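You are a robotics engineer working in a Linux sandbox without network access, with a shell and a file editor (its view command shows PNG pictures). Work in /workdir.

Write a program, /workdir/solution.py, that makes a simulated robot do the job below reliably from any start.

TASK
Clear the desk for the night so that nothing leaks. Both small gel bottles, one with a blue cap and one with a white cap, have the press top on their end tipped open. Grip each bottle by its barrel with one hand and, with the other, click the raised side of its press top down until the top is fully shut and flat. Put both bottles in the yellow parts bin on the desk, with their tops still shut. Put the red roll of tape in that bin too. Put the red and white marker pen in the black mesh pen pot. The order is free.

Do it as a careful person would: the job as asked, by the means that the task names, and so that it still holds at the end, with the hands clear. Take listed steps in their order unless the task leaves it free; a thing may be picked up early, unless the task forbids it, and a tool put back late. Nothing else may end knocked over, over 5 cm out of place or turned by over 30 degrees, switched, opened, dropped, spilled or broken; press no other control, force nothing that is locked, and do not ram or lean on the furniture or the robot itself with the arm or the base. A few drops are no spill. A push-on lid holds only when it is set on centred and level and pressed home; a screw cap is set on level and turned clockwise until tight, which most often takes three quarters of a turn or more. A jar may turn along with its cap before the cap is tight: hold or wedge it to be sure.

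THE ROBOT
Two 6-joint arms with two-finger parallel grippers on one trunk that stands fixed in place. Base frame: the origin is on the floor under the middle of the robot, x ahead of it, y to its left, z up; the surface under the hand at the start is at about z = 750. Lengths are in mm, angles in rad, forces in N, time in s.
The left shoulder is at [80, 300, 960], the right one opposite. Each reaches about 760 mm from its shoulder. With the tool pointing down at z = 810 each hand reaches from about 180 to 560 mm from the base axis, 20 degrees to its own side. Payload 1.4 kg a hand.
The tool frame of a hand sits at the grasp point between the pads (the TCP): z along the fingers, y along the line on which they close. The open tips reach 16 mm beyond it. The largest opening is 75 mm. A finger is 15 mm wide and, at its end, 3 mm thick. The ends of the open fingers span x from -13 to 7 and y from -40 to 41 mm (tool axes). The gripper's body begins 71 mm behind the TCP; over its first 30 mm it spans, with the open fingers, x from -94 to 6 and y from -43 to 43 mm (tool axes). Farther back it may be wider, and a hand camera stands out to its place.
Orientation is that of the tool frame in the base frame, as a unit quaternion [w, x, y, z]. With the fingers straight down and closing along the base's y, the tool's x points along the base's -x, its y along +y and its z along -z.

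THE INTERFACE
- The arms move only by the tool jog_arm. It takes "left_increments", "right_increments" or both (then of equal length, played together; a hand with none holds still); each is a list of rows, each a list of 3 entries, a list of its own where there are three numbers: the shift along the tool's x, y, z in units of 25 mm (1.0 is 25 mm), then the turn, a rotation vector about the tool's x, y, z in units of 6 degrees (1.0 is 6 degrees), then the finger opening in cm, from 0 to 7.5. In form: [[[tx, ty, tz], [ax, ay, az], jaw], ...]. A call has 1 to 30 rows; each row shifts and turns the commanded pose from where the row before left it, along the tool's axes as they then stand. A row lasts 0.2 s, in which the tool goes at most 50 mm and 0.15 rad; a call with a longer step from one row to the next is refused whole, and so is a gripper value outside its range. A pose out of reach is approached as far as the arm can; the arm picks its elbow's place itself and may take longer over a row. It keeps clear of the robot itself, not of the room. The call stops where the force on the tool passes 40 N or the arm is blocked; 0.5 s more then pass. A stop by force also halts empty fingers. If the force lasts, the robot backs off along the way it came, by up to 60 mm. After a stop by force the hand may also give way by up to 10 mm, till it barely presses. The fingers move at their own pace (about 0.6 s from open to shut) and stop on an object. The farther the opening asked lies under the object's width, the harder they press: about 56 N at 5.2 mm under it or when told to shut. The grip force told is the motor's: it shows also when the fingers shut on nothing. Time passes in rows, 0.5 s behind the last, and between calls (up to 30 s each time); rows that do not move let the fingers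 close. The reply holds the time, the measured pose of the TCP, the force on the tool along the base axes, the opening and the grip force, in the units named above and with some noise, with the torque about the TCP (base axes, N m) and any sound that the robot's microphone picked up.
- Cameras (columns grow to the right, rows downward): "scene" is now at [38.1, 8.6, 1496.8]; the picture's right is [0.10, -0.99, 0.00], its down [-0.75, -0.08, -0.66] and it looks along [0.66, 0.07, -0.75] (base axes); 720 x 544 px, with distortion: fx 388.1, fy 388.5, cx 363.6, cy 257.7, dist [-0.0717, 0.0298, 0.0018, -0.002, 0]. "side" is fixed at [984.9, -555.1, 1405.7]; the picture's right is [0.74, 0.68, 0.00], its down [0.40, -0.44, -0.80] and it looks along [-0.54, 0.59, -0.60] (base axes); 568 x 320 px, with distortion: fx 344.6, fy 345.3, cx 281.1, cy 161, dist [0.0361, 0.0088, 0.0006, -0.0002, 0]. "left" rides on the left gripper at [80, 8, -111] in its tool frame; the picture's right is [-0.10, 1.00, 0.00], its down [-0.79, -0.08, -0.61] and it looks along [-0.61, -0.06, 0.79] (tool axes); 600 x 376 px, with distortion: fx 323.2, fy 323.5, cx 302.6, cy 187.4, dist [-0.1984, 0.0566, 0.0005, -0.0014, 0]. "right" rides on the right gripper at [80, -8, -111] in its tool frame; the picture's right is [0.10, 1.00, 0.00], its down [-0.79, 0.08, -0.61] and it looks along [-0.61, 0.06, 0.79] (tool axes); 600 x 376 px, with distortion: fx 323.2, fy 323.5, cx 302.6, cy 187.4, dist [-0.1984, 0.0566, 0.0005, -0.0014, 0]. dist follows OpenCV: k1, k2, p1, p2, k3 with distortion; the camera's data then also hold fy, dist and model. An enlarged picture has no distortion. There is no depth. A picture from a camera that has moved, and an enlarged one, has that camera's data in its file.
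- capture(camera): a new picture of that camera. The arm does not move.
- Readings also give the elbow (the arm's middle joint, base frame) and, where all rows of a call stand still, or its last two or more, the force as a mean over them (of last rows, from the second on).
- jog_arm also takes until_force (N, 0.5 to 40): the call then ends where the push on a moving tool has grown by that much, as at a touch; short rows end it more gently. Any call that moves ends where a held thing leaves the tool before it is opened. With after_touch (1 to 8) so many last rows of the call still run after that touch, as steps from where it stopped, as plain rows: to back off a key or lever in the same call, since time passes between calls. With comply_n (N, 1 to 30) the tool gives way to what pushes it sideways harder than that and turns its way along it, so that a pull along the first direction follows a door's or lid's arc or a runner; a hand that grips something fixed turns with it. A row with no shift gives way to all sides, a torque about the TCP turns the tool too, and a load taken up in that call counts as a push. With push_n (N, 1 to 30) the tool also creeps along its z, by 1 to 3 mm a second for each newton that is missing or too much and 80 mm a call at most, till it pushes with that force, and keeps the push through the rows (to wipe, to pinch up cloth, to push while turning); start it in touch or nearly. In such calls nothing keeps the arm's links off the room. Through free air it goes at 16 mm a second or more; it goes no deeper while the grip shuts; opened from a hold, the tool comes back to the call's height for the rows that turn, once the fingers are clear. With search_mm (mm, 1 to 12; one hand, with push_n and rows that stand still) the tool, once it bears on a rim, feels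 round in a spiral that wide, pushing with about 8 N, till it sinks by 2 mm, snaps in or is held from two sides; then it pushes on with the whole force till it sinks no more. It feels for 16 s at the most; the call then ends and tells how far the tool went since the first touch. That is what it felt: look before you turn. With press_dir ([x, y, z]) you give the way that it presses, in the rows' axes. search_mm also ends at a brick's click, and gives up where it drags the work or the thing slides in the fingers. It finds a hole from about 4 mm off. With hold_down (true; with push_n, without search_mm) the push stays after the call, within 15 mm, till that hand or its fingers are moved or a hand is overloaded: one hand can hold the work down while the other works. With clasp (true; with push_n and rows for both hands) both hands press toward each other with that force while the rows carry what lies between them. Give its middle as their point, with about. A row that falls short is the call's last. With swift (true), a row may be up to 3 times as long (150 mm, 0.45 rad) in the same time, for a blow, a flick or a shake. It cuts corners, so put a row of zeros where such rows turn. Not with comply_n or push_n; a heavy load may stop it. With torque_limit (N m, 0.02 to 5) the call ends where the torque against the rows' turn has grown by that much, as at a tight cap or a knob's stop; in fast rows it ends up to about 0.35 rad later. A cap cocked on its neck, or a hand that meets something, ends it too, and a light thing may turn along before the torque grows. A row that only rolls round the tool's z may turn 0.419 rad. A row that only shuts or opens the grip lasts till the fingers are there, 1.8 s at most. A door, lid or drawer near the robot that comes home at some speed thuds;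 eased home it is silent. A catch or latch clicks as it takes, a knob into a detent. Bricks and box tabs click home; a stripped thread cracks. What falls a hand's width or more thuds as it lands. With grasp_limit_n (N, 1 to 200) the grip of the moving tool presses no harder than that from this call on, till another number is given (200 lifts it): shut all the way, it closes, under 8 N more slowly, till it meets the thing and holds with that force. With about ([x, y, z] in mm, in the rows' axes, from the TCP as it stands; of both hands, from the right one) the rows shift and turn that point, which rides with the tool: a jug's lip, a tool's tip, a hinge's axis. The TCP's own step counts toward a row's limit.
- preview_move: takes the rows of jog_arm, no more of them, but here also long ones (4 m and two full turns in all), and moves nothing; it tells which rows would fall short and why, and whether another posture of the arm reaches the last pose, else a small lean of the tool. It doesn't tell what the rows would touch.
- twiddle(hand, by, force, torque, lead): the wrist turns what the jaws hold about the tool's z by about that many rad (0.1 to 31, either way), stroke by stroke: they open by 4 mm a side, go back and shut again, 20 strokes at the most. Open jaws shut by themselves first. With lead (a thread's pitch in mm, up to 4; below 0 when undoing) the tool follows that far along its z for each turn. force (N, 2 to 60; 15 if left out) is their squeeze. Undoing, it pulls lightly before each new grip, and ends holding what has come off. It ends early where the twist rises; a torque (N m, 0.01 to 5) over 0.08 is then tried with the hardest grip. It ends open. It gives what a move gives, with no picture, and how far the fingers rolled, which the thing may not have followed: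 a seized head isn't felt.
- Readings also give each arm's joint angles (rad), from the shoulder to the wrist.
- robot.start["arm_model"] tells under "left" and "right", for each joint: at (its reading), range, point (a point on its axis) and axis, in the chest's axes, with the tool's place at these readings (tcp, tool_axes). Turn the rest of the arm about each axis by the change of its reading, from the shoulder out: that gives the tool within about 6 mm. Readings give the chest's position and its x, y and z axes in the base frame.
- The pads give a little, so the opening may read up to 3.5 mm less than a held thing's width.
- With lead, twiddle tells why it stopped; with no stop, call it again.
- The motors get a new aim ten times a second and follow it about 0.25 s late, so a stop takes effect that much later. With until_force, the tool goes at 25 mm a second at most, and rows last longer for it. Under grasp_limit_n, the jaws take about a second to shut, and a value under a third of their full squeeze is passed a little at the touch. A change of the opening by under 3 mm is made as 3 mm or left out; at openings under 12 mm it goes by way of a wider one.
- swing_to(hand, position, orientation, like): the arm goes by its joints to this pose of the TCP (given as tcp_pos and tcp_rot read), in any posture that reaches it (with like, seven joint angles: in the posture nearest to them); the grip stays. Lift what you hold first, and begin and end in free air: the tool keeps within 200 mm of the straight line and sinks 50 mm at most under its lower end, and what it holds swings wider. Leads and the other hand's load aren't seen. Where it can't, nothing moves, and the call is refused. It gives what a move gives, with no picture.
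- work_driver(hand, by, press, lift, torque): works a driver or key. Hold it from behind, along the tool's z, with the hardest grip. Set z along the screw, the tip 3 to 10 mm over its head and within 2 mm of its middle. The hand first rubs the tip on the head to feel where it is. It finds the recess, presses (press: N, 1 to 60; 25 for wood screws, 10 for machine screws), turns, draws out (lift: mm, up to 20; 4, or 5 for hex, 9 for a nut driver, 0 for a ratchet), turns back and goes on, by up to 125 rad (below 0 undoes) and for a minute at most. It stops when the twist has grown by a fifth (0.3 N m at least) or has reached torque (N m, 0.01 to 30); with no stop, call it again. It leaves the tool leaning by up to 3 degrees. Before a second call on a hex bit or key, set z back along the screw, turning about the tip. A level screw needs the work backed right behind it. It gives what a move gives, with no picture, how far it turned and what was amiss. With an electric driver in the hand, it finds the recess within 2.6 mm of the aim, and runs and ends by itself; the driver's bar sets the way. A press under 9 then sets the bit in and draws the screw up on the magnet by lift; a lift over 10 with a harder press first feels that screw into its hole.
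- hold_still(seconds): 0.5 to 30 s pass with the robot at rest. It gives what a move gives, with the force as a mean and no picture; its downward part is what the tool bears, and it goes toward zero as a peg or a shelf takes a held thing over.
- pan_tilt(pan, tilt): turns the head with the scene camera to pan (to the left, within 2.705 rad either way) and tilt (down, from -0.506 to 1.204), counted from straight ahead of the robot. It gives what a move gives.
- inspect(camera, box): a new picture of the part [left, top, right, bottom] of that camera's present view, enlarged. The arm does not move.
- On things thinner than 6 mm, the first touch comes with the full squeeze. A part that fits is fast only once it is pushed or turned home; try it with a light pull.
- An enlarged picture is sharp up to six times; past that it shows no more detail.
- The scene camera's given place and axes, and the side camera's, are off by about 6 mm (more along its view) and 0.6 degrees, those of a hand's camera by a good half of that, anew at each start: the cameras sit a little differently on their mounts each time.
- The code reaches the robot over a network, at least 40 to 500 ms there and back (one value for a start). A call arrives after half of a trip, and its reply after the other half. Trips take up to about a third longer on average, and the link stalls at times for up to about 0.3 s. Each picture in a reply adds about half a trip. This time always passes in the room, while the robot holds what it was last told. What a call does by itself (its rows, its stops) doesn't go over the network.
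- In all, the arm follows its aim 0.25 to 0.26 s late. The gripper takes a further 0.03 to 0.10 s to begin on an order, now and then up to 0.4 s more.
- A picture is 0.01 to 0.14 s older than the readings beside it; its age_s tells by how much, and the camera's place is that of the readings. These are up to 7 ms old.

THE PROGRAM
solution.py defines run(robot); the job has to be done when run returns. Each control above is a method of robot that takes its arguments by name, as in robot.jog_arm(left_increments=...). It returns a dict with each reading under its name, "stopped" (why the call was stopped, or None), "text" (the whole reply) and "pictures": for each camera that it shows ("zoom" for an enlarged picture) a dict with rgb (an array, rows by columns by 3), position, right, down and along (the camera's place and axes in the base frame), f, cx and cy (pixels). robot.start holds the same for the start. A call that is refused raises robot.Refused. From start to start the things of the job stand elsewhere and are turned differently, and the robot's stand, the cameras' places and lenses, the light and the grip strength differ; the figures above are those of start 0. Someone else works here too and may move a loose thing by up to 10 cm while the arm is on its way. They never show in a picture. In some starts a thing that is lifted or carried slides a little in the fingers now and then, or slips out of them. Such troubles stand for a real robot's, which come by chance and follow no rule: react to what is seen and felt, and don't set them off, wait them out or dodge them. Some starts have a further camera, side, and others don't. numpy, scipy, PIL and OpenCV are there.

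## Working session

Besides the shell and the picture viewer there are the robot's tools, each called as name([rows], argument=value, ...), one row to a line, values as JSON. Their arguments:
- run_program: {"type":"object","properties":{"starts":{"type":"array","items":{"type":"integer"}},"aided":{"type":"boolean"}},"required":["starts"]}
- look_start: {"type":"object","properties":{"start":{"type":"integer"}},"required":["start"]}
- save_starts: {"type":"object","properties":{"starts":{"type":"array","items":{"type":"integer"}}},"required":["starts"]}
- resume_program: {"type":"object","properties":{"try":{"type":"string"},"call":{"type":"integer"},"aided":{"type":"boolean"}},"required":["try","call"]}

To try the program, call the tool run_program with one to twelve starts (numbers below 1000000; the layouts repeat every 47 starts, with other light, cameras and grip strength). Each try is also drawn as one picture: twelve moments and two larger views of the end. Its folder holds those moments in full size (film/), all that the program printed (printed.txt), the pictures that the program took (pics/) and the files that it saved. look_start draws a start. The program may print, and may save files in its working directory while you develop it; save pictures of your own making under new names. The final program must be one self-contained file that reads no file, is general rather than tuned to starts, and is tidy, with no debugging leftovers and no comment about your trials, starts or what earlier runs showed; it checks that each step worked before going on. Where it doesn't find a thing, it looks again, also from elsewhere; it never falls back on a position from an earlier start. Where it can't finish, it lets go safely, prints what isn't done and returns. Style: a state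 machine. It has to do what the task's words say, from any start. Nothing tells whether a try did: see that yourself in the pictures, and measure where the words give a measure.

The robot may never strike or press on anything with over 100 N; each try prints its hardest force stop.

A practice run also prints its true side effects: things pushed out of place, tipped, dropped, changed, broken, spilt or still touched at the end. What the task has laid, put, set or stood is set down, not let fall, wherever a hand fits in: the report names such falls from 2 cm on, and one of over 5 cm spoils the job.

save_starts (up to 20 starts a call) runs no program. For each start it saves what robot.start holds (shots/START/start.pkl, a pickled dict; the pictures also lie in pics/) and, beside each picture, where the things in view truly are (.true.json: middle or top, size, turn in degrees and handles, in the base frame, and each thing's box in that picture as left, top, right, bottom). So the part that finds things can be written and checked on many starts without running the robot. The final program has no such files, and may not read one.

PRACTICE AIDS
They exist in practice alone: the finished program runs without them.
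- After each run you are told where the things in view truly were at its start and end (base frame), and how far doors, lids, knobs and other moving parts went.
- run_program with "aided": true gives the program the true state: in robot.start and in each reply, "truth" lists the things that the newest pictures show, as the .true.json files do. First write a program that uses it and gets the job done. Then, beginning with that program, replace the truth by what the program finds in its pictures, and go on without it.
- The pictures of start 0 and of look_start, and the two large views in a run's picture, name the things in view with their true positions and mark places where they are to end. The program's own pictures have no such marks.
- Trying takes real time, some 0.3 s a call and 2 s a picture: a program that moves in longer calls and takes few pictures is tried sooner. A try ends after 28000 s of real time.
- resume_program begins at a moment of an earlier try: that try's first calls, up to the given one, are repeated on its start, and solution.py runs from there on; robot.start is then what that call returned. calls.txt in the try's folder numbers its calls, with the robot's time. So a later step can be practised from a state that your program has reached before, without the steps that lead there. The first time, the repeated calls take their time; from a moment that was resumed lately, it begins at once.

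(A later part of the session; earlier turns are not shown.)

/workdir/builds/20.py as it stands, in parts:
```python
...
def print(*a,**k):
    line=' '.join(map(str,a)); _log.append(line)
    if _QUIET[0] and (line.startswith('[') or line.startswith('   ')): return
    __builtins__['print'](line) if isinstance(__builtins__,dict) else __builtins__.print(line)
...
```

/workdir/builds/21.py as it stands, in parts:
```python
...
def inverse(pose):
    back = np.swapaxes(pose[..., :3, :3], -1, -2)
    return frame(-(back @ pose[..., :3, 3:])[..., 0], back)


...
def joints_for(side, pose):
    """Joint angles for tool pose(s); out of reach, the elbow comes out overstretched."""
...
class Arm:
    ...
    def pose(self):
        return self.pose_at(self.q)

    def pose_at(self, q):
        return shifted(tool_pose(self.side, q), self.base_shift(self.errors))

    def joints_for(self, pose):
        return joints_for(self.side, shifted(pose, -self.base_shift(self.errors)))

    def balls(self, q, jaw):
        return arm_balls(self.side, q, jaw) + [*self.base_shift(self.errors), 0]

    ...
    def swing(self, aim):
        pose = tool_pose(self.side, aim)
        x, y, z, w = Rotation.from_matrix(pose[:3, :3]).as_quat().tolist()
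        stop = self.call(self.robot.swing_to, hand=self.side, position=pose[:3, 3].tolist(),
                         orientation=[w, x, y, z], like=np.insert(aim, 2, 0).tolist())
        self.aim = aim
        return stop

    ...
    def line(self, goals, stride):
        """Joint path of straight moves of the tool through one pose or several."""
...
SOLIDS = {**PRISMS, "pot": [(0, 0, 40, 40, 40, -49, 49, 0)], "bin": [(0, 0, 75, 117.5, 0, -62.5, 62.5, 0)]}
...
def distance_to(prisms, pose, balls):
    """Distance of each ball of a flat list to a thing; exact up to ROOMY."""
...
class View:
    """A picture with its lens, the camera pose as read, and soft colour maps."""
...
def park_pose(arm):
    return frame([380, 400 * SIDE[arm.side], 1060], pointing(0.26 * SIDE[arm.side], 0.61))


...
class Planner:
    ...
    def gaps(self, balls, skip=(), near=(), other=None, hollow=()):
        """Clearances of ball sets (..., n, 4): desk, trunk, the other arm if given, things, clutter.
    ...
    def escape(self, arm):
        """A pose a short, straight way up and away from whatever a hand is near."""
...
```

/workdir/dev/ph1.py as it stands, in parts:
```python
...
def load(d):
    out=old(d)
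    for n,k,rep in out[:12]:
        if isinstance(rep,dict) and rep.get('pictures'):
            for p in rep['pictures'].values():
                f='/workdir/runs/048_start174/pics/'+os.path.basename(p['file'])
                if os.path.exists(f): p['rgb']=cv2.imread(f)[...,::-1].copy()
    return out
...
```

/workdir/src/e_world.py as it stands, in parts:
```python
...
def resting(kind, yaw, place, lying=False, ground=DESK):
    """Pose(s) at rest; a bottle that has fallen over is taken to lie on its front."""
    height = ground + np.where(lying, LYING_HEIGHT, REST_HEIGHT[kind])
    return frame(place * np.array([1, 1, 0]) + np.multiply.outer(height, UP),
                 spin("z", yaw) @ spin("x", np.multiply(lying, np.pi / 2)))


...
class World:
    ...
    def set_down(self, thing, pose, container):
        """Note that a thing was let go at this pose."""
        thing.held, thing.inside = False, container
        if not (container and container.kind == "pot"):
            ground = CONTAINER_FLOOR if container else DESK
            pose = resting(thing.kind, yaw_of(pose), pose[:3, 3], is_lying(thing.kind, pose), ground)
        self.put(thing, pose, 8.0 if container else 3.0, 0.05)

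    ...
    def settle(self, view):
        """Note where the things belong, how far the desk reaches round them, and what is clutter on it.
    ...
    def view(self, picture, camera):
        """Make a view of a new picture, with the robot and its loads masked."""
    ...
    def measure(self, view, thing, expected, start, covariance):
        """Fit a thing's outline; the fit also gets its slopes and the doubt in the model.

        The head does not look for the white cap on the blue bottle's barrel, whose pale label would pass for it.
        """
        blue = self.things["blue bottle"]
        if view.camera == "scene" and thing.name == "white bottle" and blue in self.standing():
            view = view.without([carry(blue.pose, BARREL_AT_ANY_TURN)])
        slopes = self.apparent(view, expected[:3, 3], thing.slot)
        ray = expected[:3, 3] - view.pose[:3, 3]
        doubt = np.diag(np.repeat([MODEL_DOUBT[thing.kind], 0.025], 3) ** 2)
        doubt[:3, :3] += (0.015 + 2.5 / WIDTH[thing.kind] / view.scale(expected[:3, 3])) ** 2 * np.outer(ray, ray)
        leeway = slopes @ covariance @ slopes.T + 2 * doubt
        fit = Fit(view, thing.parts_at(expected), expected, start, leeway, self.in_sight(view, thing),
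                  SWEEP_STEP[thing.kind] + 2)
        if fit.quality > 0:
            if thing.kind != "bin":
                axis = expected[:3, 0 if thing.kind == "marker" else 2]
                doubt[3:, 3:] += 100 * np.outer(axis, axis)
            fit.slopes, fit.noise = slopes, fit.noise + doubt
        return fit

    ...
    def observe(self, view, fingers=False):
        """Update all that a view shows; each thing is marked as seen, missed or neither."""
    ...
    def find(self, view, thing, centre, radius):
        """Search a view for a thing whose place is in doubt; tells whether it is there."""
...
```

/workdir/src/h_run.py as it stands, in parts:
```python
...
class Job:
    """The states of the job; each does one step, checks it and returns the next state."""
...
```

View /workdir/view/s3.png

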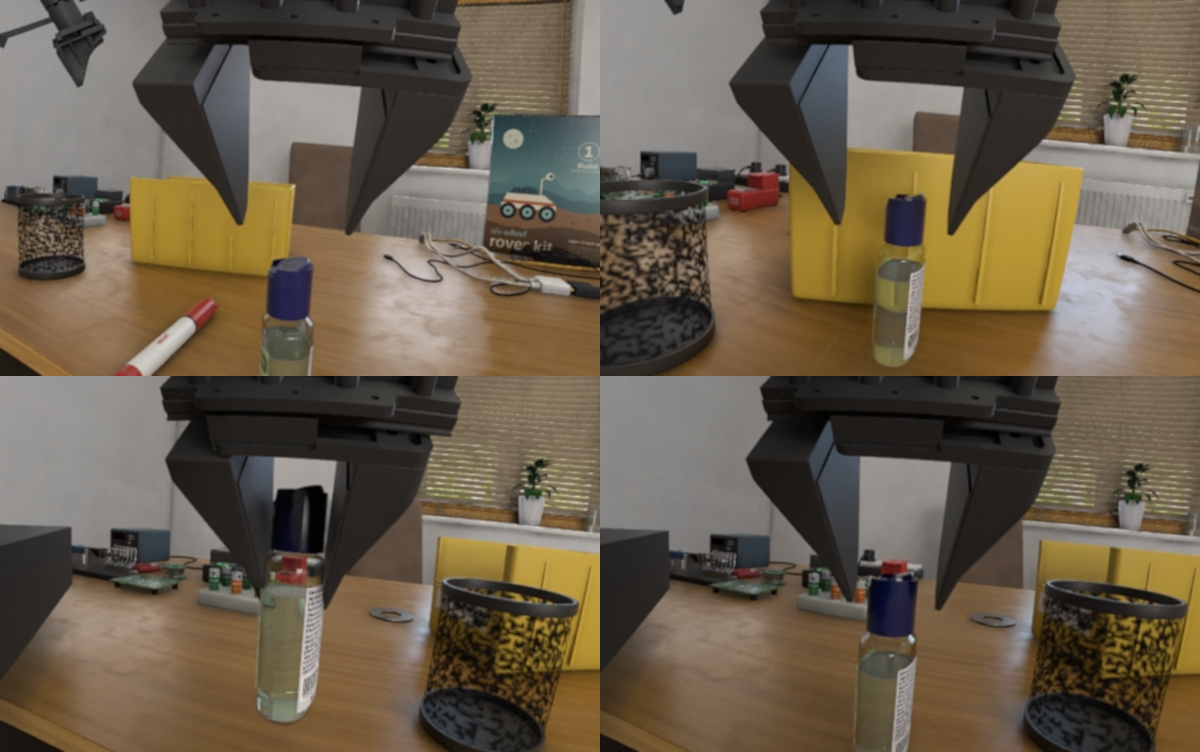

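```bash
cd /workdir && cat src/f_plan.py
```

```text
# ----------------------------------------------------------------- planning

IMPOSSIBLE = 1000.0
APPROACH, SAG, HEADROOM, SKIM = 55.0, 18.0, 30.0, 9.0
PRESS_LEVERS = (8.5, 12.0, 5.5)
PINCH_SLACK = 0.11

# A way to hold a thing: the opening before the grip and after it, the squeeze, and the width while it is held.
Hold = namedtuple("Hold", "name open free squeeze least most")
BY_CAP = Hold("cap", 48.0, 38.0, 20.0, 19.0, 27.0)
BY_FACES = Hold("faces", 50.0, 50.0, 12.0, 20.0, 31.0)
BY_BARREL = Hold("barrel", 50.0, 38.0, 15.0, 19.0, 31.0)
BY_FLANKS = Hold("flanks", 60.0, 52.0, 20.0, 31.0, 42.0)
BY_WALL = Hold("wall", 40.0, 35.0, 25.0, 10.0, 19.0)
ACROSS = Hold("across", 75.0, 75.0, 20.0, 55.0, 66.0)
BY_SHAFT = Hold("shaft", 42.0, 36.0, 25.0, 13.0, 22.0)
PINCHES = {"bin": Hold("rim", 44.0, 30.0, 50.0, 0.8, 16.0), "pot": Hold("rim", 30.0, 20.0, 20.0, 0.5, 9.0),
           "bottle": BY_CAP}

# A pick and place: the tool at and before the grip, at and above the release, and the thing at rest.
Move = namedtuple("Move", "arm thing hold cost take before spot put above rest")
# A slide over the desk: the tool at and before the pinch, and the tool and the thing on the way.
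Slide = namedtuple("Slide", "arm thing hold cost take before hand track")
# A place to shut a bottle: the holding tool at and before the grip, the bottle's pose, the pressing tool's axes.
Station = namedtuple("Station", "arm thing hold cost take before stand turn")


def holds_for(thing):
    """The ways to hold a thing, the safest first: a bottle that slides out of a barrel grip is caught by its cap."""
    if thing.held:
        return [thing.hold]
    if thing.kind == "bottle":
        return [BY_CAP, BY_FLANKS] if thing.lying else [BY_BARREL, BY_CAP]
    return [BY_WALL, ACROSS] if thing.kind == "tape" else [BY_SHAFT]


def park_pose(arm):
    return frame([380, 400 * SIDE[arm.side], 1060], pointing(0.26 * SIDE[arm.side], 0.61))


def barrier(lack, slope):
    """No cost while nothing is lacking, else prohibitive and growing."""
    return np.where(lack > 0, IMPOSSIBLE + slope * lack, 0.0)


def staged(cheap, dear, most=350):
    """Add a slow cost to the best candidates of a quick one; the rest count as impossible."""
    chosen = np.argsort(cheap)[:most]
    chosen = chosen[cheap[chosen] < IMPOSSIBLE]
    total = cheap + 4 * IMPOSSIBLE
    if len(chosen):
        total[chosen] = cheap[chosen] + dear(chosen)
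    return total


def way_out(pose, upward, length, count):
    """Poses on a straight line away from tool poses, between backward (0) and upward (1)."""
    way = unit(upward[:, None] * UP - (1 - upward[:, None]) * pose[:, :3, 2])
    along = np.linspace(0, 1, count)[:, None] * (way * np.reshape(length(way), (-1, 1)))[:, None]
    return shifted(pose[:, None], along)


def lowest(pose, balls):
    return (pose[..., 2, :3] @ balls[:, :3].T - balls[:, 3]).min(-1) + pose[..., 2, 3]


def rim_of(container):
    return DESK + 2 * REST_HEIGHT[container.kind] if container else DESK


def refined(q):
    """Sequences of postures (..., steps, 6) with a further posture in each gap."""
    twice = np.repeat(q, 2, -2)
    return (twice[..., 1:, :] + twice[..., :-1, :]) / 2


def tilt_of(pose):
    return np.arccos(np.clip(pose[..., 2, 2], -1, 1))


class Planner:
    """Finds poses and paths that keep the joints in range and the arms off everything."""

    def __init__(self, world):
        self.world = world
        self.rng = np.random.default_rng(0)
        self.found = defaultdict(list)
        self.brush = 0.0

    def search_again(self, task, cost, bounds, *effort):
        """A search that also tries what was found for the same kind of task before."""
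        x, price = search(cost, bounds, self.rng, *effort, hints=self.found[task][-12:])
        self.found[task].append(x[0])
        return x, price

    @staticmethod
    def joint_cost(arm, q):
        """Cost of sequences of postures (..., steps, 6) for coming near a joint's end."""
        room = arm.room(q).min(-1)
        return barrier(-room, 500) + 120 * np.maximum(0.2 - room, 0)

    def gaps(self, balls, skip=(), near=(), other=None, hollow=()):
        """Clearances of ball sets (..., n, 4): desk, trunk, the other arm if given, things, clutter.

        Things that are near by intent need less room, and so do flat things while they may be brushed aside.
        Containers count as solid unless they are named as hollow.
        """
        shape, flat = balls.shape[:-1], balls.reshape(-1, 4)
        low = np.flatnonzero(flat[:, 2] - flat[:, 3] < DESK + 170)
        some = flat[low]
        bottom = some[:, 2] - some[:, 3]

        def least(chosen, distance):
            full = np.full(len(flat), ROOMY)
            full[chosen] = np.minimum(distance, ROOMY)
            return full.reshape(shape).min(-1)

        gaps = [least(low, 2 * (bottom - DESK) + 12), least(slice(None), trunk_gap(flat))]
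        if other:
            theirs = other.balls(other.q, other.width)
            close = np.flatnonzero(((flat[:, :3] > theirs[:, :3].min(0) - 130)
                                    & (flat[:, :3] < theirs[:, :3].max(0) + 130)).all(1))
            between = (cdist(flat[close, :3], theirs[:, :3]) - theirs[:, 3]).min(1) - flat[close, 3]
            gaps.append(least(close, between - 14))
        for thing in self.world.standing():
            if thing not in skip:
                distance = distance_to((PRISMS if thing in hollow else SOLIDS)[thing.kind], thing.pose, some)
                gaps.append(least(low, distance + (6 if thing in near else self.brush * thing.is_flat)))
        gaps.append(least(low, np.maximum(self.world.clutter[map_cells(some)] - some[:, 3],
                                          bottom - DESK - CLUTTER_HEIGHT)))
        return np.stack(gaps, -1)

    @staticmethod
    def crowding(gaps, need=6.0):
        """Cost of clearances (..., steps, obstacles); clutter is only guessed, so it forbids nothing."""
        tight = ((ROOMY - np.maximum(gaps, 0)) / 6) ** 2
        return (barrier(need - gaps[..., :-1].min((-1, -2)), 10) + tight.max(-2).sum(-1) + tight.mean(-2).sum(-1)
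                + 8 * np.clip(5 - gaps[..., -1].min(-1), 0, 25))

    @staticmethod
    def body(arm, q, jaw, thing=None, grip=None, sag=0.0):
        """Balls of an arm and of the thing that it holds, whose pose in the tool frame is grip."""
        if thing is None:
            return arm.balls(q, jaw)
        held = shifted(arm.pose_at(q) @ (thing.grip if grip is None else grip), -sag * UP)
        return np.concatenate([arm.balls(q, jaw), moved_balls(held, BALLS[thing.kind])], -2)

    # ---- free paths

    def path(self, arm, goal):
        """A joint path to the goal posture through two points on the way; a load is kept low, but free to sag."""
        start, load, jaw = arm.q, arm.load, max(arm.width, arm.jaw)
        travel = np.linalg.norm(np.diff(arm.balls(np.linspace(start, goal, 6), jaw)[..., :3], axis=0), axis=-1)
        count = int(np.clip(travel.sum(0).max() / 75, 2, 12))

        def postures(x):
            corners = np.linspace(start, goal, 4) + np.pad(x.reshape(-1, 2, 6), ((0, 0), (1, 1), (0, 0)))
            part = np.arange(1, count + 1)[:, None] / count
            return (corners[:, :-1, None] + np.diff(corners, axis=1)[:, :, None] * part).reshape(len(x), -1, 6)

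        def cost(x):
            q = postures(x)
            ends = min(arm.room(np.array([start, goal])).min(), 0)
            cheap = barrier(ends - 0.005 - arm.room(q).min(-1), 500) + 6 * (x * x).sum(1) ** 0.5
            if load:
                held = arm.pose_at(q) @ load.grip
                tilts, heights = tilt_of(held), held[..., 2, 3]
                cheap += 0.25 * np.maximum(heights.max(1) - np.maximum(heights[:, 0], heights[:, -1]), 0)
                if load.kind == "bottle":
                    cheap += 150 * np.maximum(tilts.max(1) - np.maximum(tilts[:, 0], tilts[:, -1]) - 0.2, 0)

            def dear(i):
                gaps = self.gaps(self.body(arm, q[i], jaw, load, sag=SAG), other=arm.other)
                return self.crowding(np.minimum(gaps + relief, ROOMY), 8.0) + 3 * np.mean(
                    ((ROOMY - np.minimum(gaps, ROOMY)) / 6) ** 2, 1).sum(-1)
            return staged(cheap, dear, 60)

        end_gaps = self.gaps(self.body(arm, np.array([start, goal]), jaw, load, sag=SAG), other=arm.other)
        steps = np.arange(1, 3 * count + 1)[:, None]
        relief = np.maximum(np.maximum(ROOMY - end_gaps[0], 0) * 0.5 ** (steps - 1),
                            np.maximum(ROOMY - end_gaps[1], 0) * 0.5 ** (3 * count - steps))
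        best = np.zeros((1, 12))
        price = cost(best)[0]
        spread = np.tile([0.25, 0.55, 0.55, 0.55, 0.35, 0.4], 2)
        for scale in (0.5, 1.0, 1.5):
            if price < (12 if scale == 0.5 else 150):
                break
            x, new_price = search(cost, np.outer(spread * scale, [-1, 1]), self.rng, 120, 5, 3)
            if new_price < price:
                best, price = x, new_price
        if price >= IMPOSSIBLE:
            raise Trouble(f"no free path for the {arm.side} arm")
        return postures(best)[0]

    def escape(self, arm):
        """A pose a short, straight way up and away from whatever a hand is near."""
        def poses(x):
            way = unit(np.c_[x[:, :2], np.ones(len(x))])
            return shifted(arm.pose, way[:, None] * np.linspace(10, 60, 6)[:, None])

        def cost(x):
            q = arm.joints_for(poses(x))
            gaps = self.gaps(self.body(arm, q, arm.width, arm.load), other=arm.other, hollow=self.world.standing())
            return ((np.maximum(15 - gaps[..., :-1], 0) ** 2).sum((1, 2)) + 5 * (x * x).sum(1)
                    + barrier(-0.03 - arm.room(q).min(1), 500))
        return poses(search(cost, [(-1.5, 1.5)] * 2, self.rng, 150, 2, 3)[0])[0, -1]

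    def aside(self, arm):
        """A posture high at the arm's own side, in which its load leans about as it does now."""
        def postures(x):
            turn = spin("z", x[:, 3]) @ arm.pose[:3, :3] @ spin("y", x[:, 4])
            return arm.joints_for(frame(park_pose(arm)[:3, 3] + x[:, :3], turn))[:, None]

        def cost(x):
            q = postures(x)
            cheap = self.joint_cost(arm, q) + np.linalg.norm(x * [1, 1, 1, 60, 400], axis=1) / 10
            return staged(cheap, lambda i: self.crowding(self.gaps(self.body(arm, q[i], arm.width, arm.load))), 100)

        bounds = [(-60, 160), (-90, 90), (-120, 20), (-3.3, 3.3), (-0.7, 0.7)]
        return postures(search(cost, bounds, self.rng, 3000, 4)[0])[0, 0]

    @staticmethod
    def overhead(move):
        """The posture over a spot; over a container it is as high as the joints allow, since a load sags on the way."""
        rises = np.linspace(HEADROOM if move.spot.container else 0, 0, 7)
        q = move.arm.joints_for(shifted(move.above, np.outer(rises, UP)))
        room = move.arm.room(q)
        return q[np.argmax(room >= min(room[-1], 0.03))]

    def fits(self, move):
        """Whether a held thing can be taken straight from above to the release pose of a corrected move."""
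        arm, way = move.arm, move.above[:3, 3] - move.put[:3, 3]
        q = arm.joints_for(shifted(move.put, np.linspace(0, 1, 9)[:, None] * way))
        gaps = self.gaps(self.body(arm, q, move.hold.free, move.thing), hollow=[move.spot.container])
        return arm.room(q).min() > -0.025 and gaps[:, :-1].min() > 3

    # ---- grips

    @staticmethod
    def grips(thing, hold, x):
        """Tool poses that grip a thing, and their cost, from four numbers between -1 and 1."""
        a, b, c, d = x.T
        if thing.kind == "tape":
            pitch = 0.38 + 0.38 * b
            turn = pointing(3.3 * a, pitch)
            rim = thing.pose[:3, 3] + 9.5 * UP + 23.5 * (hold is BY_WALL) * np.sign(c)[:, None] * turn[:, :, 1]
            at_rim = np.c_[np.interp(pitch, [0, 0.35, 0.75], [-4.9, -2.4, -1.0]), 0 * pitch,
                           np.interp(pitch, [0, 0.35], [2.0, 4.5])]
            pose = frame(rim - (turn @ at_rim[..., None])[..., 0], turn)
            cost = 12 * pitch ** 2 + 40 * (hold is ACROSS)
        elif thing.kind == "bottle" and not thing.lying:
            pitch = 0.4 + 0.95 * b
            tips, heading = (35 + 0 * d, 3.3 * a) if hold is BY_CAP else (12 + 3 * d, np.pi * (c > 0) + 0.25 * a)
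            height = tips + 16 * np.cos(pitch) + 7 * np.abs(np.sin(pitch))
            pose = thing.pose @ frame(height[:, None] * UP, pointing(heading, pitch))
            cost = 6 * pitch ** 2 + (220 if hold is BY_CAP else 15 * a ** 2 + 3 * (d + 1))
        else:
            if thing.kind == "marker":
                axis = thing.pose[:3, 0] * np.where(d > 0, 1, -1)[:, None]
                along = 16 + 32 * np.abs(d)
                pitch, cost = 0.3 + 0.7 * b, 0.3 * np.abs(along - 36)
            else:
                axis = thing.pose[:3, 2] * np.ones((len(x), 1))
                along = 45 + 0 * d if hold is BY_CAP else -8 + 20 * d
                pitch, cost = 1.0 * b, 0 * d
            lean = 0.2 * a
            heading = np.arctan2(-axis[:, 1], -axis[:, 0])
            turn = spin("z", heading) @ spin("x", lean) @ pointing(0 * a, pitch, np.pi * (c > 0))
            pose = frame(thing.pose[:3, 3] + axis * along[:, None] - turn @ [0, 0, 6.0], turn)
            cost = cost + 10 * pitch ** 2 + 900 * lean ** 2
        fingers = hand_balls("left", hold.open)[:30]
        rise = np.maximum(DESK + 1 - lowest(pose, fingers), 0)
        return shifted(pose, rise[:, None] * UP), cost + barrier(rise - 6, 10)

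    def move(self, arm, thing, hold, spot, effort=1, ignore=()):
        """Plan to take a thing, unless it is held already, to a spot."""
        shape = BALLS[thing.kind]
        reach, least_rise = (rim_of(thing.inside) + 25 - thing.pose[2, 3], 0.65) if thing.inside else (APPROACH, 1)

        def build(x):
            if thing.held:
                take, cost = np.repeat((thing.pose @ inverse(thing.grip))[None], len(x), 0), 0.0
            else:
                take, cost = self.grips(thing, hold, x[:, :4])
            grip = inverse(take) @ thing.pose
            rest, rest_cost = spot.poses(thing, x[:, 6:], grip)
            depth = np.maximum(rim_of(spot.container) + 14 - lowest(rest, shape), 35)
            come = way_out(take, 0.6 * x[:, 4], lambda way: reach / np.maximum(way[:, 2], least_rise), 4)
            leave = way_out(rest @ inverse(grip), x[:, 5], lambda way: depth / np.maximum(way[:, 2], 0.65), 9)
            return come, leave, grip, rest, cost + rest_cost

        def cost(x):
            come, leave, grip, _, cheap = build(x)
            q_come = arm.joints_for(np.concatenate([come, shifted(come[:, :1], 30 * UP)], 1))
            q_leave = arm.joints_for(leave)
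            cheap = cheap + self.joint_cost(arm, q_leave) + (0 if thing.held else self.joint_cost(arm, q_come))
            cheap += 60 * thing.failed_grips.count((arm, hold))
            cheap += barrier(rim_of(spot.container) + 10 - lowest(leave[:, -1] @ grip, shape), 10)

            def dear(i):
                leaving = self.body(arm, q_leave[i], hold.free, thing, grip[i, None])
                total = self.crowding(self.gaps(leaving, [thing], hollow=[spot.container]))
                total += barrier(4 - self.gaps(leaving[:, -1], [thing])[:, :-1].min(1), 10)
                if not thing.held:
                    coming = arm.balls(q_come[i, :4], hold.open)
                    total += self.crowding(self.gaps(coming, ignore, [thing], hollow=[thing.inside]))
                    as_read = arm_balls(arm.side, q_come[i, 0] - arm.offsets, hold.open)
                    total += barrier(2 - trunk_gap(as_read.reshape(-1, 4)).reshape(len(i), -1).min(1), 10)
                return total
            return staged(cheap, dear)

        bounds = [(-1, 1)] * 4 + [(0, 1), (0.2, 1)] + spot.bounds(thing)
        x, price = self.search_again((arm, hold, type(spot)), cost, bounds, 12000 * effort, 6 + 2 * effort, 10 * effort)
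        come, leave, _, rest, _ = build(x)
        return Move(arm, thing, hold, price, come[0, 0], come[0, -1], spot, leave[0, 0], leave[0, -1], rest[0])

    def slide(self, arm, thing, wish, ignore=()):
        """Plan to pinch a container's rim or a bottle's cap, and slide it to where wish(poses) is least.

        A wall that is pinched askew swings almost into line with the fingers as they close. A bottle skims the desk.
        """
        hold, part = PINCHES[thing.kind], np.linspace(0, 1, 7)[:, None]
        lift = SKIM * (hold is BY_CAP) * (part % 1 > 0) * UP
        skip = [thing, *ignore, *(other for other in self.world.standing() if other.inside is thing)]

        def build(x):
            if thing.kind == "bin":
                back = np.abs(x[:, 0]) < 0.33
                rim = np.where(back[:, None], np.c_[42 * x[:, 1], 111 + 0 * back],
                               np.c_[71 * np.sign(x[:, 0]), 88 * x[:, 1]])
                heading = np.where(back, 0, np.pi / 2) + np.pi * (x[:, 2] > 0)
                askew = np.sign(x[:, 11]) * np.maximum(np.abs(x[:, 11]) - 0.4, 0) * ~back
                cost = 12.0 * back + 150 * np.abs(askew)
            else:
                rim = 39 * (hold is not BY_CAP) * np.c_[np.cos(3.3 * x[:, 0]), np.sin(3.3 * x[:, 0])]
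                heading, askew, cost = 3.3 * x[:, 0] + np.pi / 2 + np.pi * (x[:, 2] > 0), 0 * x[:, 0], 0.0
            top = CAP_TOP - 2 if hold is BY_CAP else REST_HEIGHT[thing.kind]
            height = top - x[:, 12] + 16 * np.cos(x[:, 3]) + 7 * np.sin(x[:, 3])
            slack = np.clip(askew, -PINCH_SLACK, PINCH_SLACK)
            pinch = frame(np.c_[rim, height], pointing(heading + slack, x[:, 3]))
            take = thing.pose @ frame(pinch[:, :3, 3], pointing(heading + askew, x[:, 3]))
            lined_up = take @ inverse(pinch)
            start = np.c_[lined_up[:, :2, 3], askew - slack + yaw_of(thing.pose)]
            end = x[:, 5:8] + [*thing.pose[:2, 3], yaw_of(thing.pose)]
            steps = start[:, None] + (end - start)[:, None] * part + 4 * part * (1 - part) * x[:, None, 8:11]
            track = resting(thing.kind, steps[..., 2], steps)
            cost += (20 - x[:, 12]) ** 2 + np.linalg.norm(np.diff(steps * [1, 1, 90], axis=1), axis=-1).sum(1) / 8
            return way_out(take, x[:, 4], lambda way: 45, 3), track, pinch, cost

        def cost(x):
            come, track, pinch, cheap = build(x)
            hand = shifted(track @ pinch[:, None], lift)
            leave = shifted(hand[:, -1:], (come[:, -1, :3, 3] - come[:, 0, :3, 3])[:, None])
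            q = arm.joints_for(np.concatenate([come, hand, leave], 1))
            cheap = cheap + self.joint_cost(arm, q) + wish(track[:, -1])

            def dear(i):
                total = self.crowding(self.gaps(arm.balls(q[i, :3], hold.open), ignore, [thing], hollow=[thing]))
                total += self.crowding(self.gaps(arm.balls(refined(q[i, 3:]), hold.open), skip))
                walls = refined(moved_balls(track[i], BALLS[thing.kind]).swapaxes(1, 2)).swapaxes(1, 2)
                passing = (self.gaps(walls, skip) + relief)[..., 1:]
                total += self.crowding(passing) + barrier(-self.brush - passing[..., -1].min(1), 10)
                return total + self.world.off_desk(thing.kind, track[i, 1:]).max(1)
            return staged(cheap, dear, 200)

        relief = np.maximum(8 - self.gaps(moved_balls(thing.pose, BALLS[thing.kind]), skip), 0)
        turn = 2.4 if hold is BY_CAP else 1.2
        bounds = [(-1, 1)] * 3 + [(0.2, 1.3), (0.4, 1), (-260, 260), (-260, 260), (-turn, turn),
                                  (-70, 70), (-70, 70), (-0.4, 0.4), (-1.1, 1.1), (13, 21)]
        x, price = self.search_again((arm, thing), cost, bounds, 40000, 12)
        come, track, pinch, _ = build(x)
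        return Slide(arm, thing, hold, price, come[0, 0], come[0, -1], shifted(track[0] @ pinch[0], lift), track[0])

    def viewpoint(self, arm, target, wish):
        """Plan a posture high over the things from which the hand's camera sees a point."""
        def build(x):
            axes = pointing(x[:, 0], np.pi / 2 - x[:, 1], x[:, 2])
            camera = frame(target - axes[:, :, 2] * x[:, 3:4], axes @ spin("x", -x[:, 4]))
            return camera, arm.joints_for(camera @ inverse(arm.mount))

        def cost(x):
            camera, q = build(x)
            cheap = self.joint_cost(arm, q[:, None]) + wish(camera, q) + x[:, 3] / 12

            def dear(i):
                balls = arm.balls(q[i, None], WIDEST_JAW)
                low = (balls[:, 0, :, 2] - balls[:, 0, :, 3]).min(1)
                return self.crowding(self.gaps(balls, other=arm.other), 25.0) + barrier(DESK + 150 - low, 5)
            return staged(cheap, dear, 200)

        x, price = search(cost, [(-3.3, 3.3), (0.5, 1.45), (-3.3, 3.3), (260, 460), (0.05, 0.3)], self.rng, 8000, 5)
        if price >= IMPOSSIBLE:
            raise Trouble(f"the {arm.side} hand has no way to look there")
        return build(x)[1][0]

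    def station(self, holder, bottle, wish=None):
        """Plan a barrel grip and a press, where the bottle stands or, given a wish, on a new place.

        The long edge of the shut fingertips is laid across the raised rim of the top, its outer end a little lower.
        """
        presser = holder.other

        def build(x):
            stand = resting("bottle", x[:, 9], x[:, 7:10]) if wish else np.repeat(bottle.pose[None], len(x), 0)
            take = stand @ frame(x[:, 2:3] * UP, pointing(np.pi * (x[:, 0] > 0), x[:, 1], np.pi))
            outward = np.sign(x[:, 3] + 1e-9)
            turn = (spin("z", yaw_of(stand) + outward * np.pi / 2 + x[:, 4]) @ spin("y", outward * x[:, 10])
                    @ spin("x", np.pi + outward * np.where(x[:, 0] > 0, -x[:, 5], x[:, 5])))
            return stand, way_out(take, 0.5 * x[:, 6], lambda way: APPROACH, 3), self.press_pose(stand, turn)

        def cost(x):
            stand, come, press = build(x)
            q_hold = holder.joints_for(come)
            q_press = presser.joints_for(shifted(press[:, None], np.outer([-8, 10, 45], UP)))
            cheap = self.joint_cost(holder, q_hold) + self.joint_cost(presser, q_press)
            cheap += 60 * x[:, 4] ** 2 + 30 * (x[:, 5] - 0.6) ** 2 + 900 * (x[:, 10] - 0.08) ** 2
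            cheap += 0.1 * np.maximum(distance_from(shoulder(presser.side), stand) - 430, 0)
            cheap += sum(70 * (arm is holder) * (distance_from(place, stand) < 50) for arm, place in bottle.failed_at)
            if wish:
                cheap += wish(stand) + self.world.off_desk("bottle", stand)

            def dear(i):
                pressing = presser.balls(q_press[i], 0)
                total = self.crowding(self.gaps(holder.balls(q_hold[i], BY_FACES.open), [bottle]))
                total += self.crowding(self.gaps(pressing, [bottle]))
                total += self.crowding(self.gaps(moved_balls(stand[i, None], BALLS["bottle"]), [bottle])[..., 1:], 12.0)
                lack = (np.array([14, 24, 24]) - gap_between(pressing, holder.balls(q_hold[i, :1], 25))).max(1)
                aim = q_press[i, 0] - presser.offsets + PRESS_FORCE * presser.bend(q_press[i, 0])
                held = arm_balls(holder.side, q_hold[i, 0] - holder.offsets, 25)
                total += 4 * np.maximum(14 - gap_between(arm_balls(presser.side, aim, 0), held), 0)
                return total + barrier(lack, 10) + 3 * np.maximum(lack + 12, 0)
            return staged(cheap, dear, 200)

        bounds = [(-1, 1), (0.65, 1.0), (0, 17), (-1, 1), (-0.5, 0.5), (0.6, 1.1), (0, 1),
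                  (300, 640), (-230, 260), (-3.3, 3.3), (0.0, 0.22)]
        x, price = self.search_again(holder, cost, bounds, 60000 if wish else 6000, 9)
        stand, come, press = build(x)
        return Station(holder, bottle, BY_FACES, price, come[0, 0], come[0, -1], stand[0], press[0, :3, :3])

    @staticmethod
    def press_pose(stand, turn, lever=PRESS_LEVERS[0]):
        """The tool pose in which the end of the lower finger touches a top that lies flat."""
        tip = turn[..., 0] * 0.5 - turn[..., 1] * 3.5 * np.sign(turn[..., 2:, 1]) + turn[..., 2] * 14
        return frame(carry(stand, np.array([[0, lever, CAP_TOP]]))[..., 0, :] - tip, turn)


class InBin:
    """On the floor of the bin, best at one end if more is to come; flat things may be let go a little aslant."""

    def __init__(self, container, most_fall, more_to_come):
        self.container, self.most_fall, self.more_to_come = container, most_fall, more_to_come

    def bounds(self, thing):
        return [(-50, 50), (-95, 95), (-3.3, 3.3), (-0.7, 0.7), (-0.7, 0.7), (0, self.most_fall), (-1, 1)]

    def poses(self, thing, x, grip):
        lying = thing.lying & (x[:, 6] > 0)
        flat = lying | (thing.kind == "tape")
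        rest = resting(thing.kind, x[:, 2], carry(self.container.pose, x[:, :3] * [1, 1, 0]), lying, CONTAINER_FLOOR)
        pose = frame(rest[:, :3, 3], spin("x", x[:, 3] * flat) @ spin("y", x[:, 4] * flat) @ rest[:, :3, :3])
        fall = (CONTAINER_FLOOR + x[:, 5] - lowest(pose, BALLS[thing.kind])) * flat
        cost = 4 * fall + barrier(fall - self.most_fall - 0.5, 10) + self.more_to_come * (75 - np.abs(x[:, 1]))
        return shifted(pose, fall[:, None] * UP), cost


class InPot:
    """Standing on the floor of the pot, with the end far from the fingers down."""

    def __init__(self, container):
        self.container = container

    def bounds(self, thing):
        return [(-14, 14), (-14, 14), (-3.3, 3.3), (-0.3, 0.3), (-0.3, 0.3)]

    def poses(self, thing, x, grip):
        up_end = np.sign(inverse(grip)[:, 0, 3])
        turn = spin("x", x[:, 3]) @ spin("y", x[:, 4]) @ spin("z", x[:, 2]) @ spin("y", -up_end * np.pi / 2)
        pose = frame(self.container.pose[:3, 3] + np.c_[x[:, :2], 0 * x[:, 0]], turn)
        pose[:, 2, 3] += CONTAINER_FLOOR + 2 - lowest(pose, BALLS[thing.kind])
        return pose, 60 * (x[:, 3] ** 2 + x[:, 4] ** 2)


class OnDesk:
    """Resting on a free part of the desk; wish(poses) prices the places."""

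    def __init__(self, world, wish, around=(480, 50, 0, 0), spread=(260, 330, 3.3, 1)):
        self.world, self.wish, self.container = world, wish, None
        self.around, self.spread = np.array(around, float), np.array(spread, float)

    def bounds(self, thing):
        return list(zip(self.around - self.spread, self.around + self.spread))

    def poses(self, thing, x, grip):
        lying = thing.lying & (x[:, 3] > 0)
        pose = resting(thing.kind, x[:, 2], x[:, :3], lying)
        return pose, self.wish(pose) + self.world.off_desk(thing.kind, pose) + 150 * lying
```

```bash
cd /workdir && sed -n '347,440p' runs/050_start193/calls.txt | sed 's/ s / /; s/swing_to/sw/; s/jog_arm/J/' | tr '\n' ';'; cat runs/050_start193/pics/345_zoom.json | head -c 600; echo; grep -c -E "capture|inspect" runs/050_start193/calls.txt; grep -E "capture|inspect" runs/050_start193/calls.txt | head -75 | awk '{printf "%s%s ",$1,substr($4,1,1)}'; tail -3 runs/050_start193/calls.txt
```

```text
347 712.6 J;348 713.7 sw;349 714.1 capture;350 715.7 sw;351 716.8 sw;352 717.9 sw;353 719.1 sw;354 720.3 sw;355 723.2 J;356 724.4 sw;357 725.5 sw;358 727.5 J;359 728.6 sw;360 729.1 capture;361 730.8 sw;362 731.9 sw;363 733.0 sw;364 734.2 sw;365 735.5 J;366 736.6 sw;367 737.7 sw;368 738.8 sw;369 739.3 capture;370 745.4 J;371 746.6 sw;372 747.0 inspect;373 782.0 J;374 783.1 sw;375 783.6 capture;376 785.7 sw;377 786.9 sw;378 788.0 sw;379 789.1 sw;380 790.2 sw;381 791.3 sw;382 794.2 J;383 795.4 sw;384 796.5 sw;385 798.8 J;386 799.8 sw;387 800.2 capture;388 801.8 sw;389 802.9 sw;390 804.1 sw;391 805.3 sw;392 807.8 J;393 808.9 sw;394 810.0 sw;395 811.1 sw;396 811.6 capture;397 817.6 J;398 818.7 sw;399 819.1 inspect;400 854.4 J;401 855.6 sw;402 856.0 capture;403 858.1 sw;404 859.2 sw;405 860.4 sw;406 861.6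 sw;407 862.8 sw;408 863.9 sw;409 865.1 sw;410 866.1 sw;411 869.1 J;412 870.2 sw;413 871.4 sw;414 873.5 J;415 874.7 sw;416 875.1 capture;417 876.9 sw;418 878.1 sw;419 879.1 sw;420 880.3 sw;421 881.5 sw;422 882.5 sw;423 884.0 J;424 885.1 sw;425 886.4 sw;426 887.6 sw;427 888.0 capture;428 893.9 J;429 895.2 sw;430 895.6 inspect;431 930.0 J;432 931.2 sw;433 931.6 capture;434 933.5 sw;435 934.6 sw;436 935.7 sw;437 936.9 sw;438 937.9 sw;439 939.1 sw;440 940.2 sw;{"position": [29.2, 11.4, 1491.4], "right": [0.15, -0.9887, 0.0], "down": [-0.8051, -0.1222, -0.5804], "along": [0.5738, 0.0871, -0.8143], "f": 516.0, "cx": 311.7, "cy": 214.9, "age_s": 0.116}
216
2c 9i 12c 16c 22c 25c 28i 29i 32c 43c 58c 61i 64c 77c 88c 91i 94c 105i 131i 134c 135i 164i 167c 168i 180c 181i 197c 200i 203c 204i 230i 233c 274i 277c 293c 305c 308i 309i 310i 314c 329c 343c 346i 349c 360c 369c 372i 375c 387c 396c 399i 402c 416c 427c 430i 433c 446c 458c 461i 464c 478c 489c 492i 495c 507c 508i 521c 524i 527c 539c 548c 551i 554c 565c 576c 1609 3595.8 s jog_arm
1610 3597.0 s swing_to
1611 3597.4 s inspect
```

```bash
cd /workdir && sed -n '1,400p' src/b_arm.py
```

```text
# --------------------------------------------------------------- arm motion

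WIDEST_JAW, SLOW_SQUEEZE = 75.0, 6.0
TRAIL = np.array([0.003, 0.013, 0.004, 0.004, 0.0045, 0.003])
DEAD_BAND, BLOCKED = 0.0015, 18.0
STIFFNESS = np.array([80.0, 80.0, 80.0, 10.0, 10.0, 10.0]) * 1000
MOST_UPSETS = MOST_CALIBRATIONS = 3
PRESS_STEP, PRESS_FORCE, MOST_PRESS_FORCE, PRESS_SPREAD = 2.5, 5.0, 9.0, 16.0


class Arm:
    """One arm, steered in true joint angles: the readings plus their estimated errors.

    Each joint trails its aim by its friction, so the aim leads by a trail that is learnt for each direction.
    """

    def __init__(self, robot, side, errors):
        self.robot, self.side, self.errors = robot, side, errors
        self.other = self.load = None
        self.jaw = WIDEST_JAW
        self.clicks, self.calibrations, self.upsets = 0, 0, MOST_UPSETS
        self.note(robot.start)
        self.aim = self.first_read = self.read
        self.trail = np.array([TRAIL, -TRAIL])
        self.lens = View(robot.start["pictures"][side], side)
        self.mount = inverse(self.pose) @ self.lens.read

    # ---- where it is

    def note(self, reply):
        self.read = np.delete(np.array(reply[self.side + "_joint angles"], float), 2)
        self.width, self.force = reply[self.side + "_grip_width"], reply[self.side + "_force"]

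    def base_shift(self, errors):
        """The shift that goes with the joints' errors, as the tool's place is read about right at the start."""
        true, read = tool_pose(self.side, np.array([self.first_read + errors[:6], self.first_read]))
        return read[:3, 3] - true[:3, 3] + errors[6:9]

    @property
    def offsets(self):
        return self.errors[:6]

    @property
    def q(self):
        return self.read + self.offsets

    @property
    def pose(self):
        return self.pose_at(self.q)

    def pose_at(self, q):
        return shifted(tool_pose(self.side, q), self.base_shift(self.errors))

    def joints_for(self, pose):
        return joints_for(self.side, shifted(pose, -self.base_shift(self.errors)))

    def balls(self, q, jaw):
        return arm_balls(self.side, q, jaw) + [*self.base_shift(self.errors), 0]

    def room(self, q):
        return joint_room(q - self.offsets)

    @property
    def to_calibrate(self):
        return self.upsets >= MOST_UPSETS and self.calibrations < MOST_CALIBRATIONS

    def miss(self, goal):
        span = twist_between(self.pose, goal)
        return max(np.linalg.norm(span[:3]), 80 * np.linalg.norm(span[3:]))

    # ---- calls to the robot

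    def call(self, control, **arguments):
        """Call the robot and take its readings; returns why the arm fell short, if it did."""
        reply = control(**arguments)
        self.note(reply)
        self.other.note(reply)
        self.clicks += "click" in reply["text"]
        return reply["stopped"] or ("out of reach" if "out of reach" in reply["text"] else None)

    def swing(self, aim):
        pose = tool_pose(self.side, aim)
        x, y, z, w = Rotation.from_matrix(pose[:3, :3]).as_quat().tolist()
        stop = self.call(self.robot.swing_to, hand=self.side, position=pose[:3, 3].tolist(),
                         orientation=[w, x, y, z], like=np.insert(aim, 2, 0).tolist())
        self.aim = aim
        return stop

    def relax(self):
        """Aim at where the arm is, so that it pushes on nothing and rows start from a known pose."""
        self.aim = np.clip(self.read, *JOINT_STOPS.T)
        with suppress(self.robot.Refused):
            self.swing(self.aim)

    def check(self, stop):
        if stop:
            self.relax()
            self.trail = np.array([TRAIL, -TRAIL])
            raise Trouble(f"the {self.side} arm was stopped: {stop}")

    def rows(self, aims):
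        """jog_arm rows through the aims."""
        rows = []
        for last, aim in zip([self.aim, *aims], aims):
            for count in range(1, 200):
                poses = tool_pose(self.side, np.linspace(last, aim, count + 1))
                moves = inverse(poses[:-1]) @ poses[1:]
                shifts, turns = moves[:, :3, 3], Rotation.from_matrix(moves[:, :3, :3]).as_rotvec()
                if np.linalg.norm(shifts, axis=1).max() < 48 and np.linalg.norm(turns, axis=1).max() < 0.145:
                    break
            rows += [[(shift / 25).tolist(), (np.degrees(turn) / 6).tolist(), self.jaw / 10]
                     for shift, turn in zip(shifts, turns)]
        return rows

    def jog(self, aims):
        rows = self.rows(aims)
        for i in range(0, len(rows), 30):
            self.check(self.call(self.robot.jog_arm, **{self.side + "_increments": rows[i:i + 30]}))
        self.aim = aims[-1]

    def fingers(self, opening, squeeze=200.0):
        """Open or shut the fingers; a call that ends early is repeated."""
        self.jaw = min(opening, WIDEST_JAW)
        rows = {self.side + "_increments": self.rows([self.aim] * 2)}
        for _ in range(3):
            if not self.call(self.robot.jog_arm, grasp_limit_n=squeeze, **rows):
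                break

    # ---- moves

    def drag(self, q):
        """The shoulder's friction grows with the reach."""
        reach = np.linalg.norm(tool_pose(self.side, q)[:2, 3] - shoulder(self.side)[:2])
        return np.array([1, 0.5 + reach / 750, 1, 1, 1, 1])

    def lead(self, path):
        """Aims that make the joints follow a path."""
        aims, aim, last = [], self.aim, self.q
        for q in path:
            moving = np.abs(q - last) > DEAD_BAND
            aim = np.where(moving, q - self.offsets + np.where(q > last, *self.trail) * self.drag(q), aim)
            last = np.where(moving, q, last)
            aims.append(np.clip(aim, *JOINT_STOPS.T))
        return aims

    def step(self, q, free=True):
        """A short, exact move; in free air it also shows how far the joints trail."""
        need, aim = q - self.q, self.lead([q])[0]
        try:
            self.check(self.swing(aim))
        except self.robot.Refused:
            self.jog([aim])
        lag = (self.aim - self.read) / self.drag(q)
        for trail, way in zip(self.trail, (1, -1)):
            trail += 0.5 * free * (way * need > DEAD_BAND) * (way * np.clip(way * lag, -TRAIL, 3 * TRAIL) - trail)

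    def follow(self, path):
        """A long move along a joint path."""
        self.jog(self.lead(path))
        self.step(path[-1], free=False)

    def line(self, goals, stride):
        """Joint path of straight moves of the tool through one pose or several."""
        poses = [self.pose]
        for goal in np.reshape(goals, (-1, 4, 4)):
            start = poses[-1]
            span = twist_between(start, goal)
            count = 1 + int(max(np.linalg.norm(span[:3]), 300 * np.linalg.norm(span[3:])) / stride)
            poses += [nudged(start, span * (i + 1) / count) for i in range(count)]
        return self.joints_for(np.array(poses[1:]))

    def glide(self, goal, within=np.inf, stride=30.0, free=True):
        """Go straight to a pose in steps and close in on it, but only once where the hand may touch something."""
        for q in self.line(goal, stride):
            self.step(q, free)
            self.check(self.miss(self.pose_at(q)) > BLOCKED and "something is in its way")
        for _ in range(3 if free else 1):
            if self.miss(goal) > within:
                self.step(self.joints_for(goal), free)
        return self.miss(goal)

    def haul(self, goals):
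        """Drag something through poses in short steps; the first joint leads by as much as the load holds it back."""
        path, lead = self.line(goals, 14), np.zeros(6)
        for q in [*path, path[-1]]:
            self.step(q + lead, free=False)
            lead[0] = np.clip(lead[0] + 0.6 * (q - self.q)[0], -0.03, 0.03)

    def bend(self, q):
        """By how much the aim must lead postures for the tool to push down with one newton."""
        here, there = (tool_pose(self.side, q[..., None, :] + step * np.eye(6))[..., 2, 3] for step in (0, 1e-5))
        return (here - there) / 1e-5 / STIFFNESS

    def press(self, goal):
        """Lower the tool onto a pose and push on, harder and harder; tells whether something clicked.

        The height by which the tool stays behind becomes a load on the joints that pushes straight down.
        Where that is not enough, the fingers part, so that the lower one pushes with the joints' friction behind it.
        """
        clicks, level, aside, force = self.clicks, self.pose[2, 3], np.zeros(2), 0.0
        with suppress(self.robot.Refused):
            while self.clicks == clicks and force < MOST_PRESS_FORCE and self.pose[2, 3] > goal[2, 3] - 10:
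                here = self.pose[:3, 3]
                level = min(level, here[2]) - PRESS_STEP - max(here[2] - level, 0) / 4
                aside = np.clip(aside + 0.3 * (goal[:2, 3] - here[:2]), -4, 4)
                q = self.joints_for(frame([*(goal[:2, 3] + aside), here[2] - PRESS_STEP], goal[:3, :3]))
                bend = self.bend(q)
                force = (here[2] - level - PRESS_STEP) / (bend ** 2 @ STIFFNESS)
                need = q - self.q + force * bend
                trail = np.where(need > 0, *self.trail) * self.drag(q) * np.tanh(np.abs(need) / DEAD_BAND)
                if self.swing(np.clip(q - self.offsets + trail + force * bend, *JOINT_STOPS.T)):
                    break
        if self.clicks == clicks and self.pose[2, 3] > goal[2, 3] - 10:
            self.fingers(PRESS_SPREAD)
        clicked = self.clicks > clicks
        self.relax()
        return clicked
```

```bash
cd /workdir && grep -n "^ROOMY\|^MIDDLE\|^CAP_TOP\|CAP_RADIUS =\|^REST_HEIGHT\|LYING_HEIGHT =" src/*.py; cat > dev/ly.py <<'EOF'
# common set-up: the desk of try 050/193, offline
import sys,glob,json,os,pickle,time; sys.path.insert(0,'/workdir/dev')
import cv2, numpy as np
np.set_printoptions(precision=1,suppress=True,linewidth=170)
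ns={}
for f in sorted(glob.glob('/workdir/src/*.py')): exec(compile(open(f).read(),f,'exec'),ns)
globals().update({k:v for k,v in ns.items() if not k.startswith('__')})
class Rob:
    Refused=ValueError
    start=pickle.load(open('/workdir/shots/5/start.pkl','rb'))
def pic(n,d='runs/050_start193'):
    f=glob.glob('/workdir/%s/pics/%s_*.png'%(d,n))[0]; p=json.load(open(f[:-3]+'json')); p['rgb']=cv2.imread(f)[...,::-1].copy(); return p
def setup():
    job=Job(Rob()); w=job.world; T=w.things
    for a in job.arms: a.read=a.aim=joints_for(a.side,park_pose(a))
    for n,(x,y,yaw) in {'blue bottle':(637,-177,-101),'white bottle':(520,81,110),'tape':(305,175,0),'marker':(586,-70,58),'pot':(430,130,0),'bin':(657,192,-114)}.items():
        T[n].pose=resting(T[n].kind,np.radians(yaw),np.array([x,y,0.]))
    v=w.view(pic('035'),'scene'); w.observe(v); w.settle(v)
    for n,(x,y) in {'white bottle':(725,161),'tape':(600,223)}.items():
        w.set_down(T[n],resting(T[n].kind,0,np.array([x,y,0.])),T['bin'])
    T['white bottle'].shut=True
    return job,w,T
EOF
cat > dev/ly1.py <<'EOF'
exec(open('/workdir/dev/ly.py').read())
job,w,T=setup(); a=w.arms['right']; b=T['blue bottle']
p=pic('342'); a.read=a.aim=joints_for('right',View(p,'right').read@inverse(a.mount)); a.width=a.jaw=38.
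v=w.view(p,'right')
b.pose=resting('bottle',0,np.array([304,177,0.])); print(w.find(v,b,b.pose[:3,3],40), b.pose[:3,3], 'tcp',a.pose[:3,3],a.pose[:3,2]*100)
print('gaps at start',job.planner.gaps(a.balls(a.q,38.)))
path=job.planner.path(a,a.joints_for(park_pose(a)))
q=np.vstack([a.q,path]); fine=np.concatenate([np.linspace(q[i],q[i+1],6)[:-1] for i in range(3)])
print('tcp',a.pose_at(q[:4])[:,:3,3])
print('gap to bottle',np.array([distance_to(SOLIDS['bottle'],b.pose,x).min() for x in a.balls(fine,38.)]))
e=job.planner.escape(a); print('escape',e[:3,3]-a.pose[:3,3], np.array([distance_to(SOLIDS['bottle'],b.pose,x).min() for x in a.balls(a.line(e,8),38.)]))
EOF
OMP_NUM_THREADS=1 python3 dev/ly1.py
```

```text
src/c_shapes.py:4:CAP_TOP, CAP_RADIUS = 57.0, 11.5
src/c_shapes.py:83:REST_HEIGHT = {"bottle": 44.5, "tape": 9.5, "marker": 9.0, "pot": 49.0, "bin": 62.5}
src/c_shapes.py:84:LYING_HEIGHT = 12.5
src/c_shapes.py:87:MIDDLE = np.array([440.0, 0.0])
src/c_shapes.py:89:ROOMY = 30.0
True [301.8 173.2 794.5] tcp [297.  161.5 853.7] [ 38.8  60.1 -69.8]
gaps at start [30.  30.   5.3 30.  30.  30.  30.  30.  30. ]
tcp [[297.  161.5 853.7]
 [319.  145.6 862.5]
 [339.9 128.5 871.3]
 [359.5 110.2 880. ]]
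gap to bottle [ 5.3 -0.2 -4.7 -5.6 -5.2 -1.6  3.2  8.4 13.7 19.  24.4 29.9 30.  30.  30. ]
escape [-24.5 -16.1  52.4] [ 6.6  8.7 12.  16.  21.8 28.2 30.  30. ]
```

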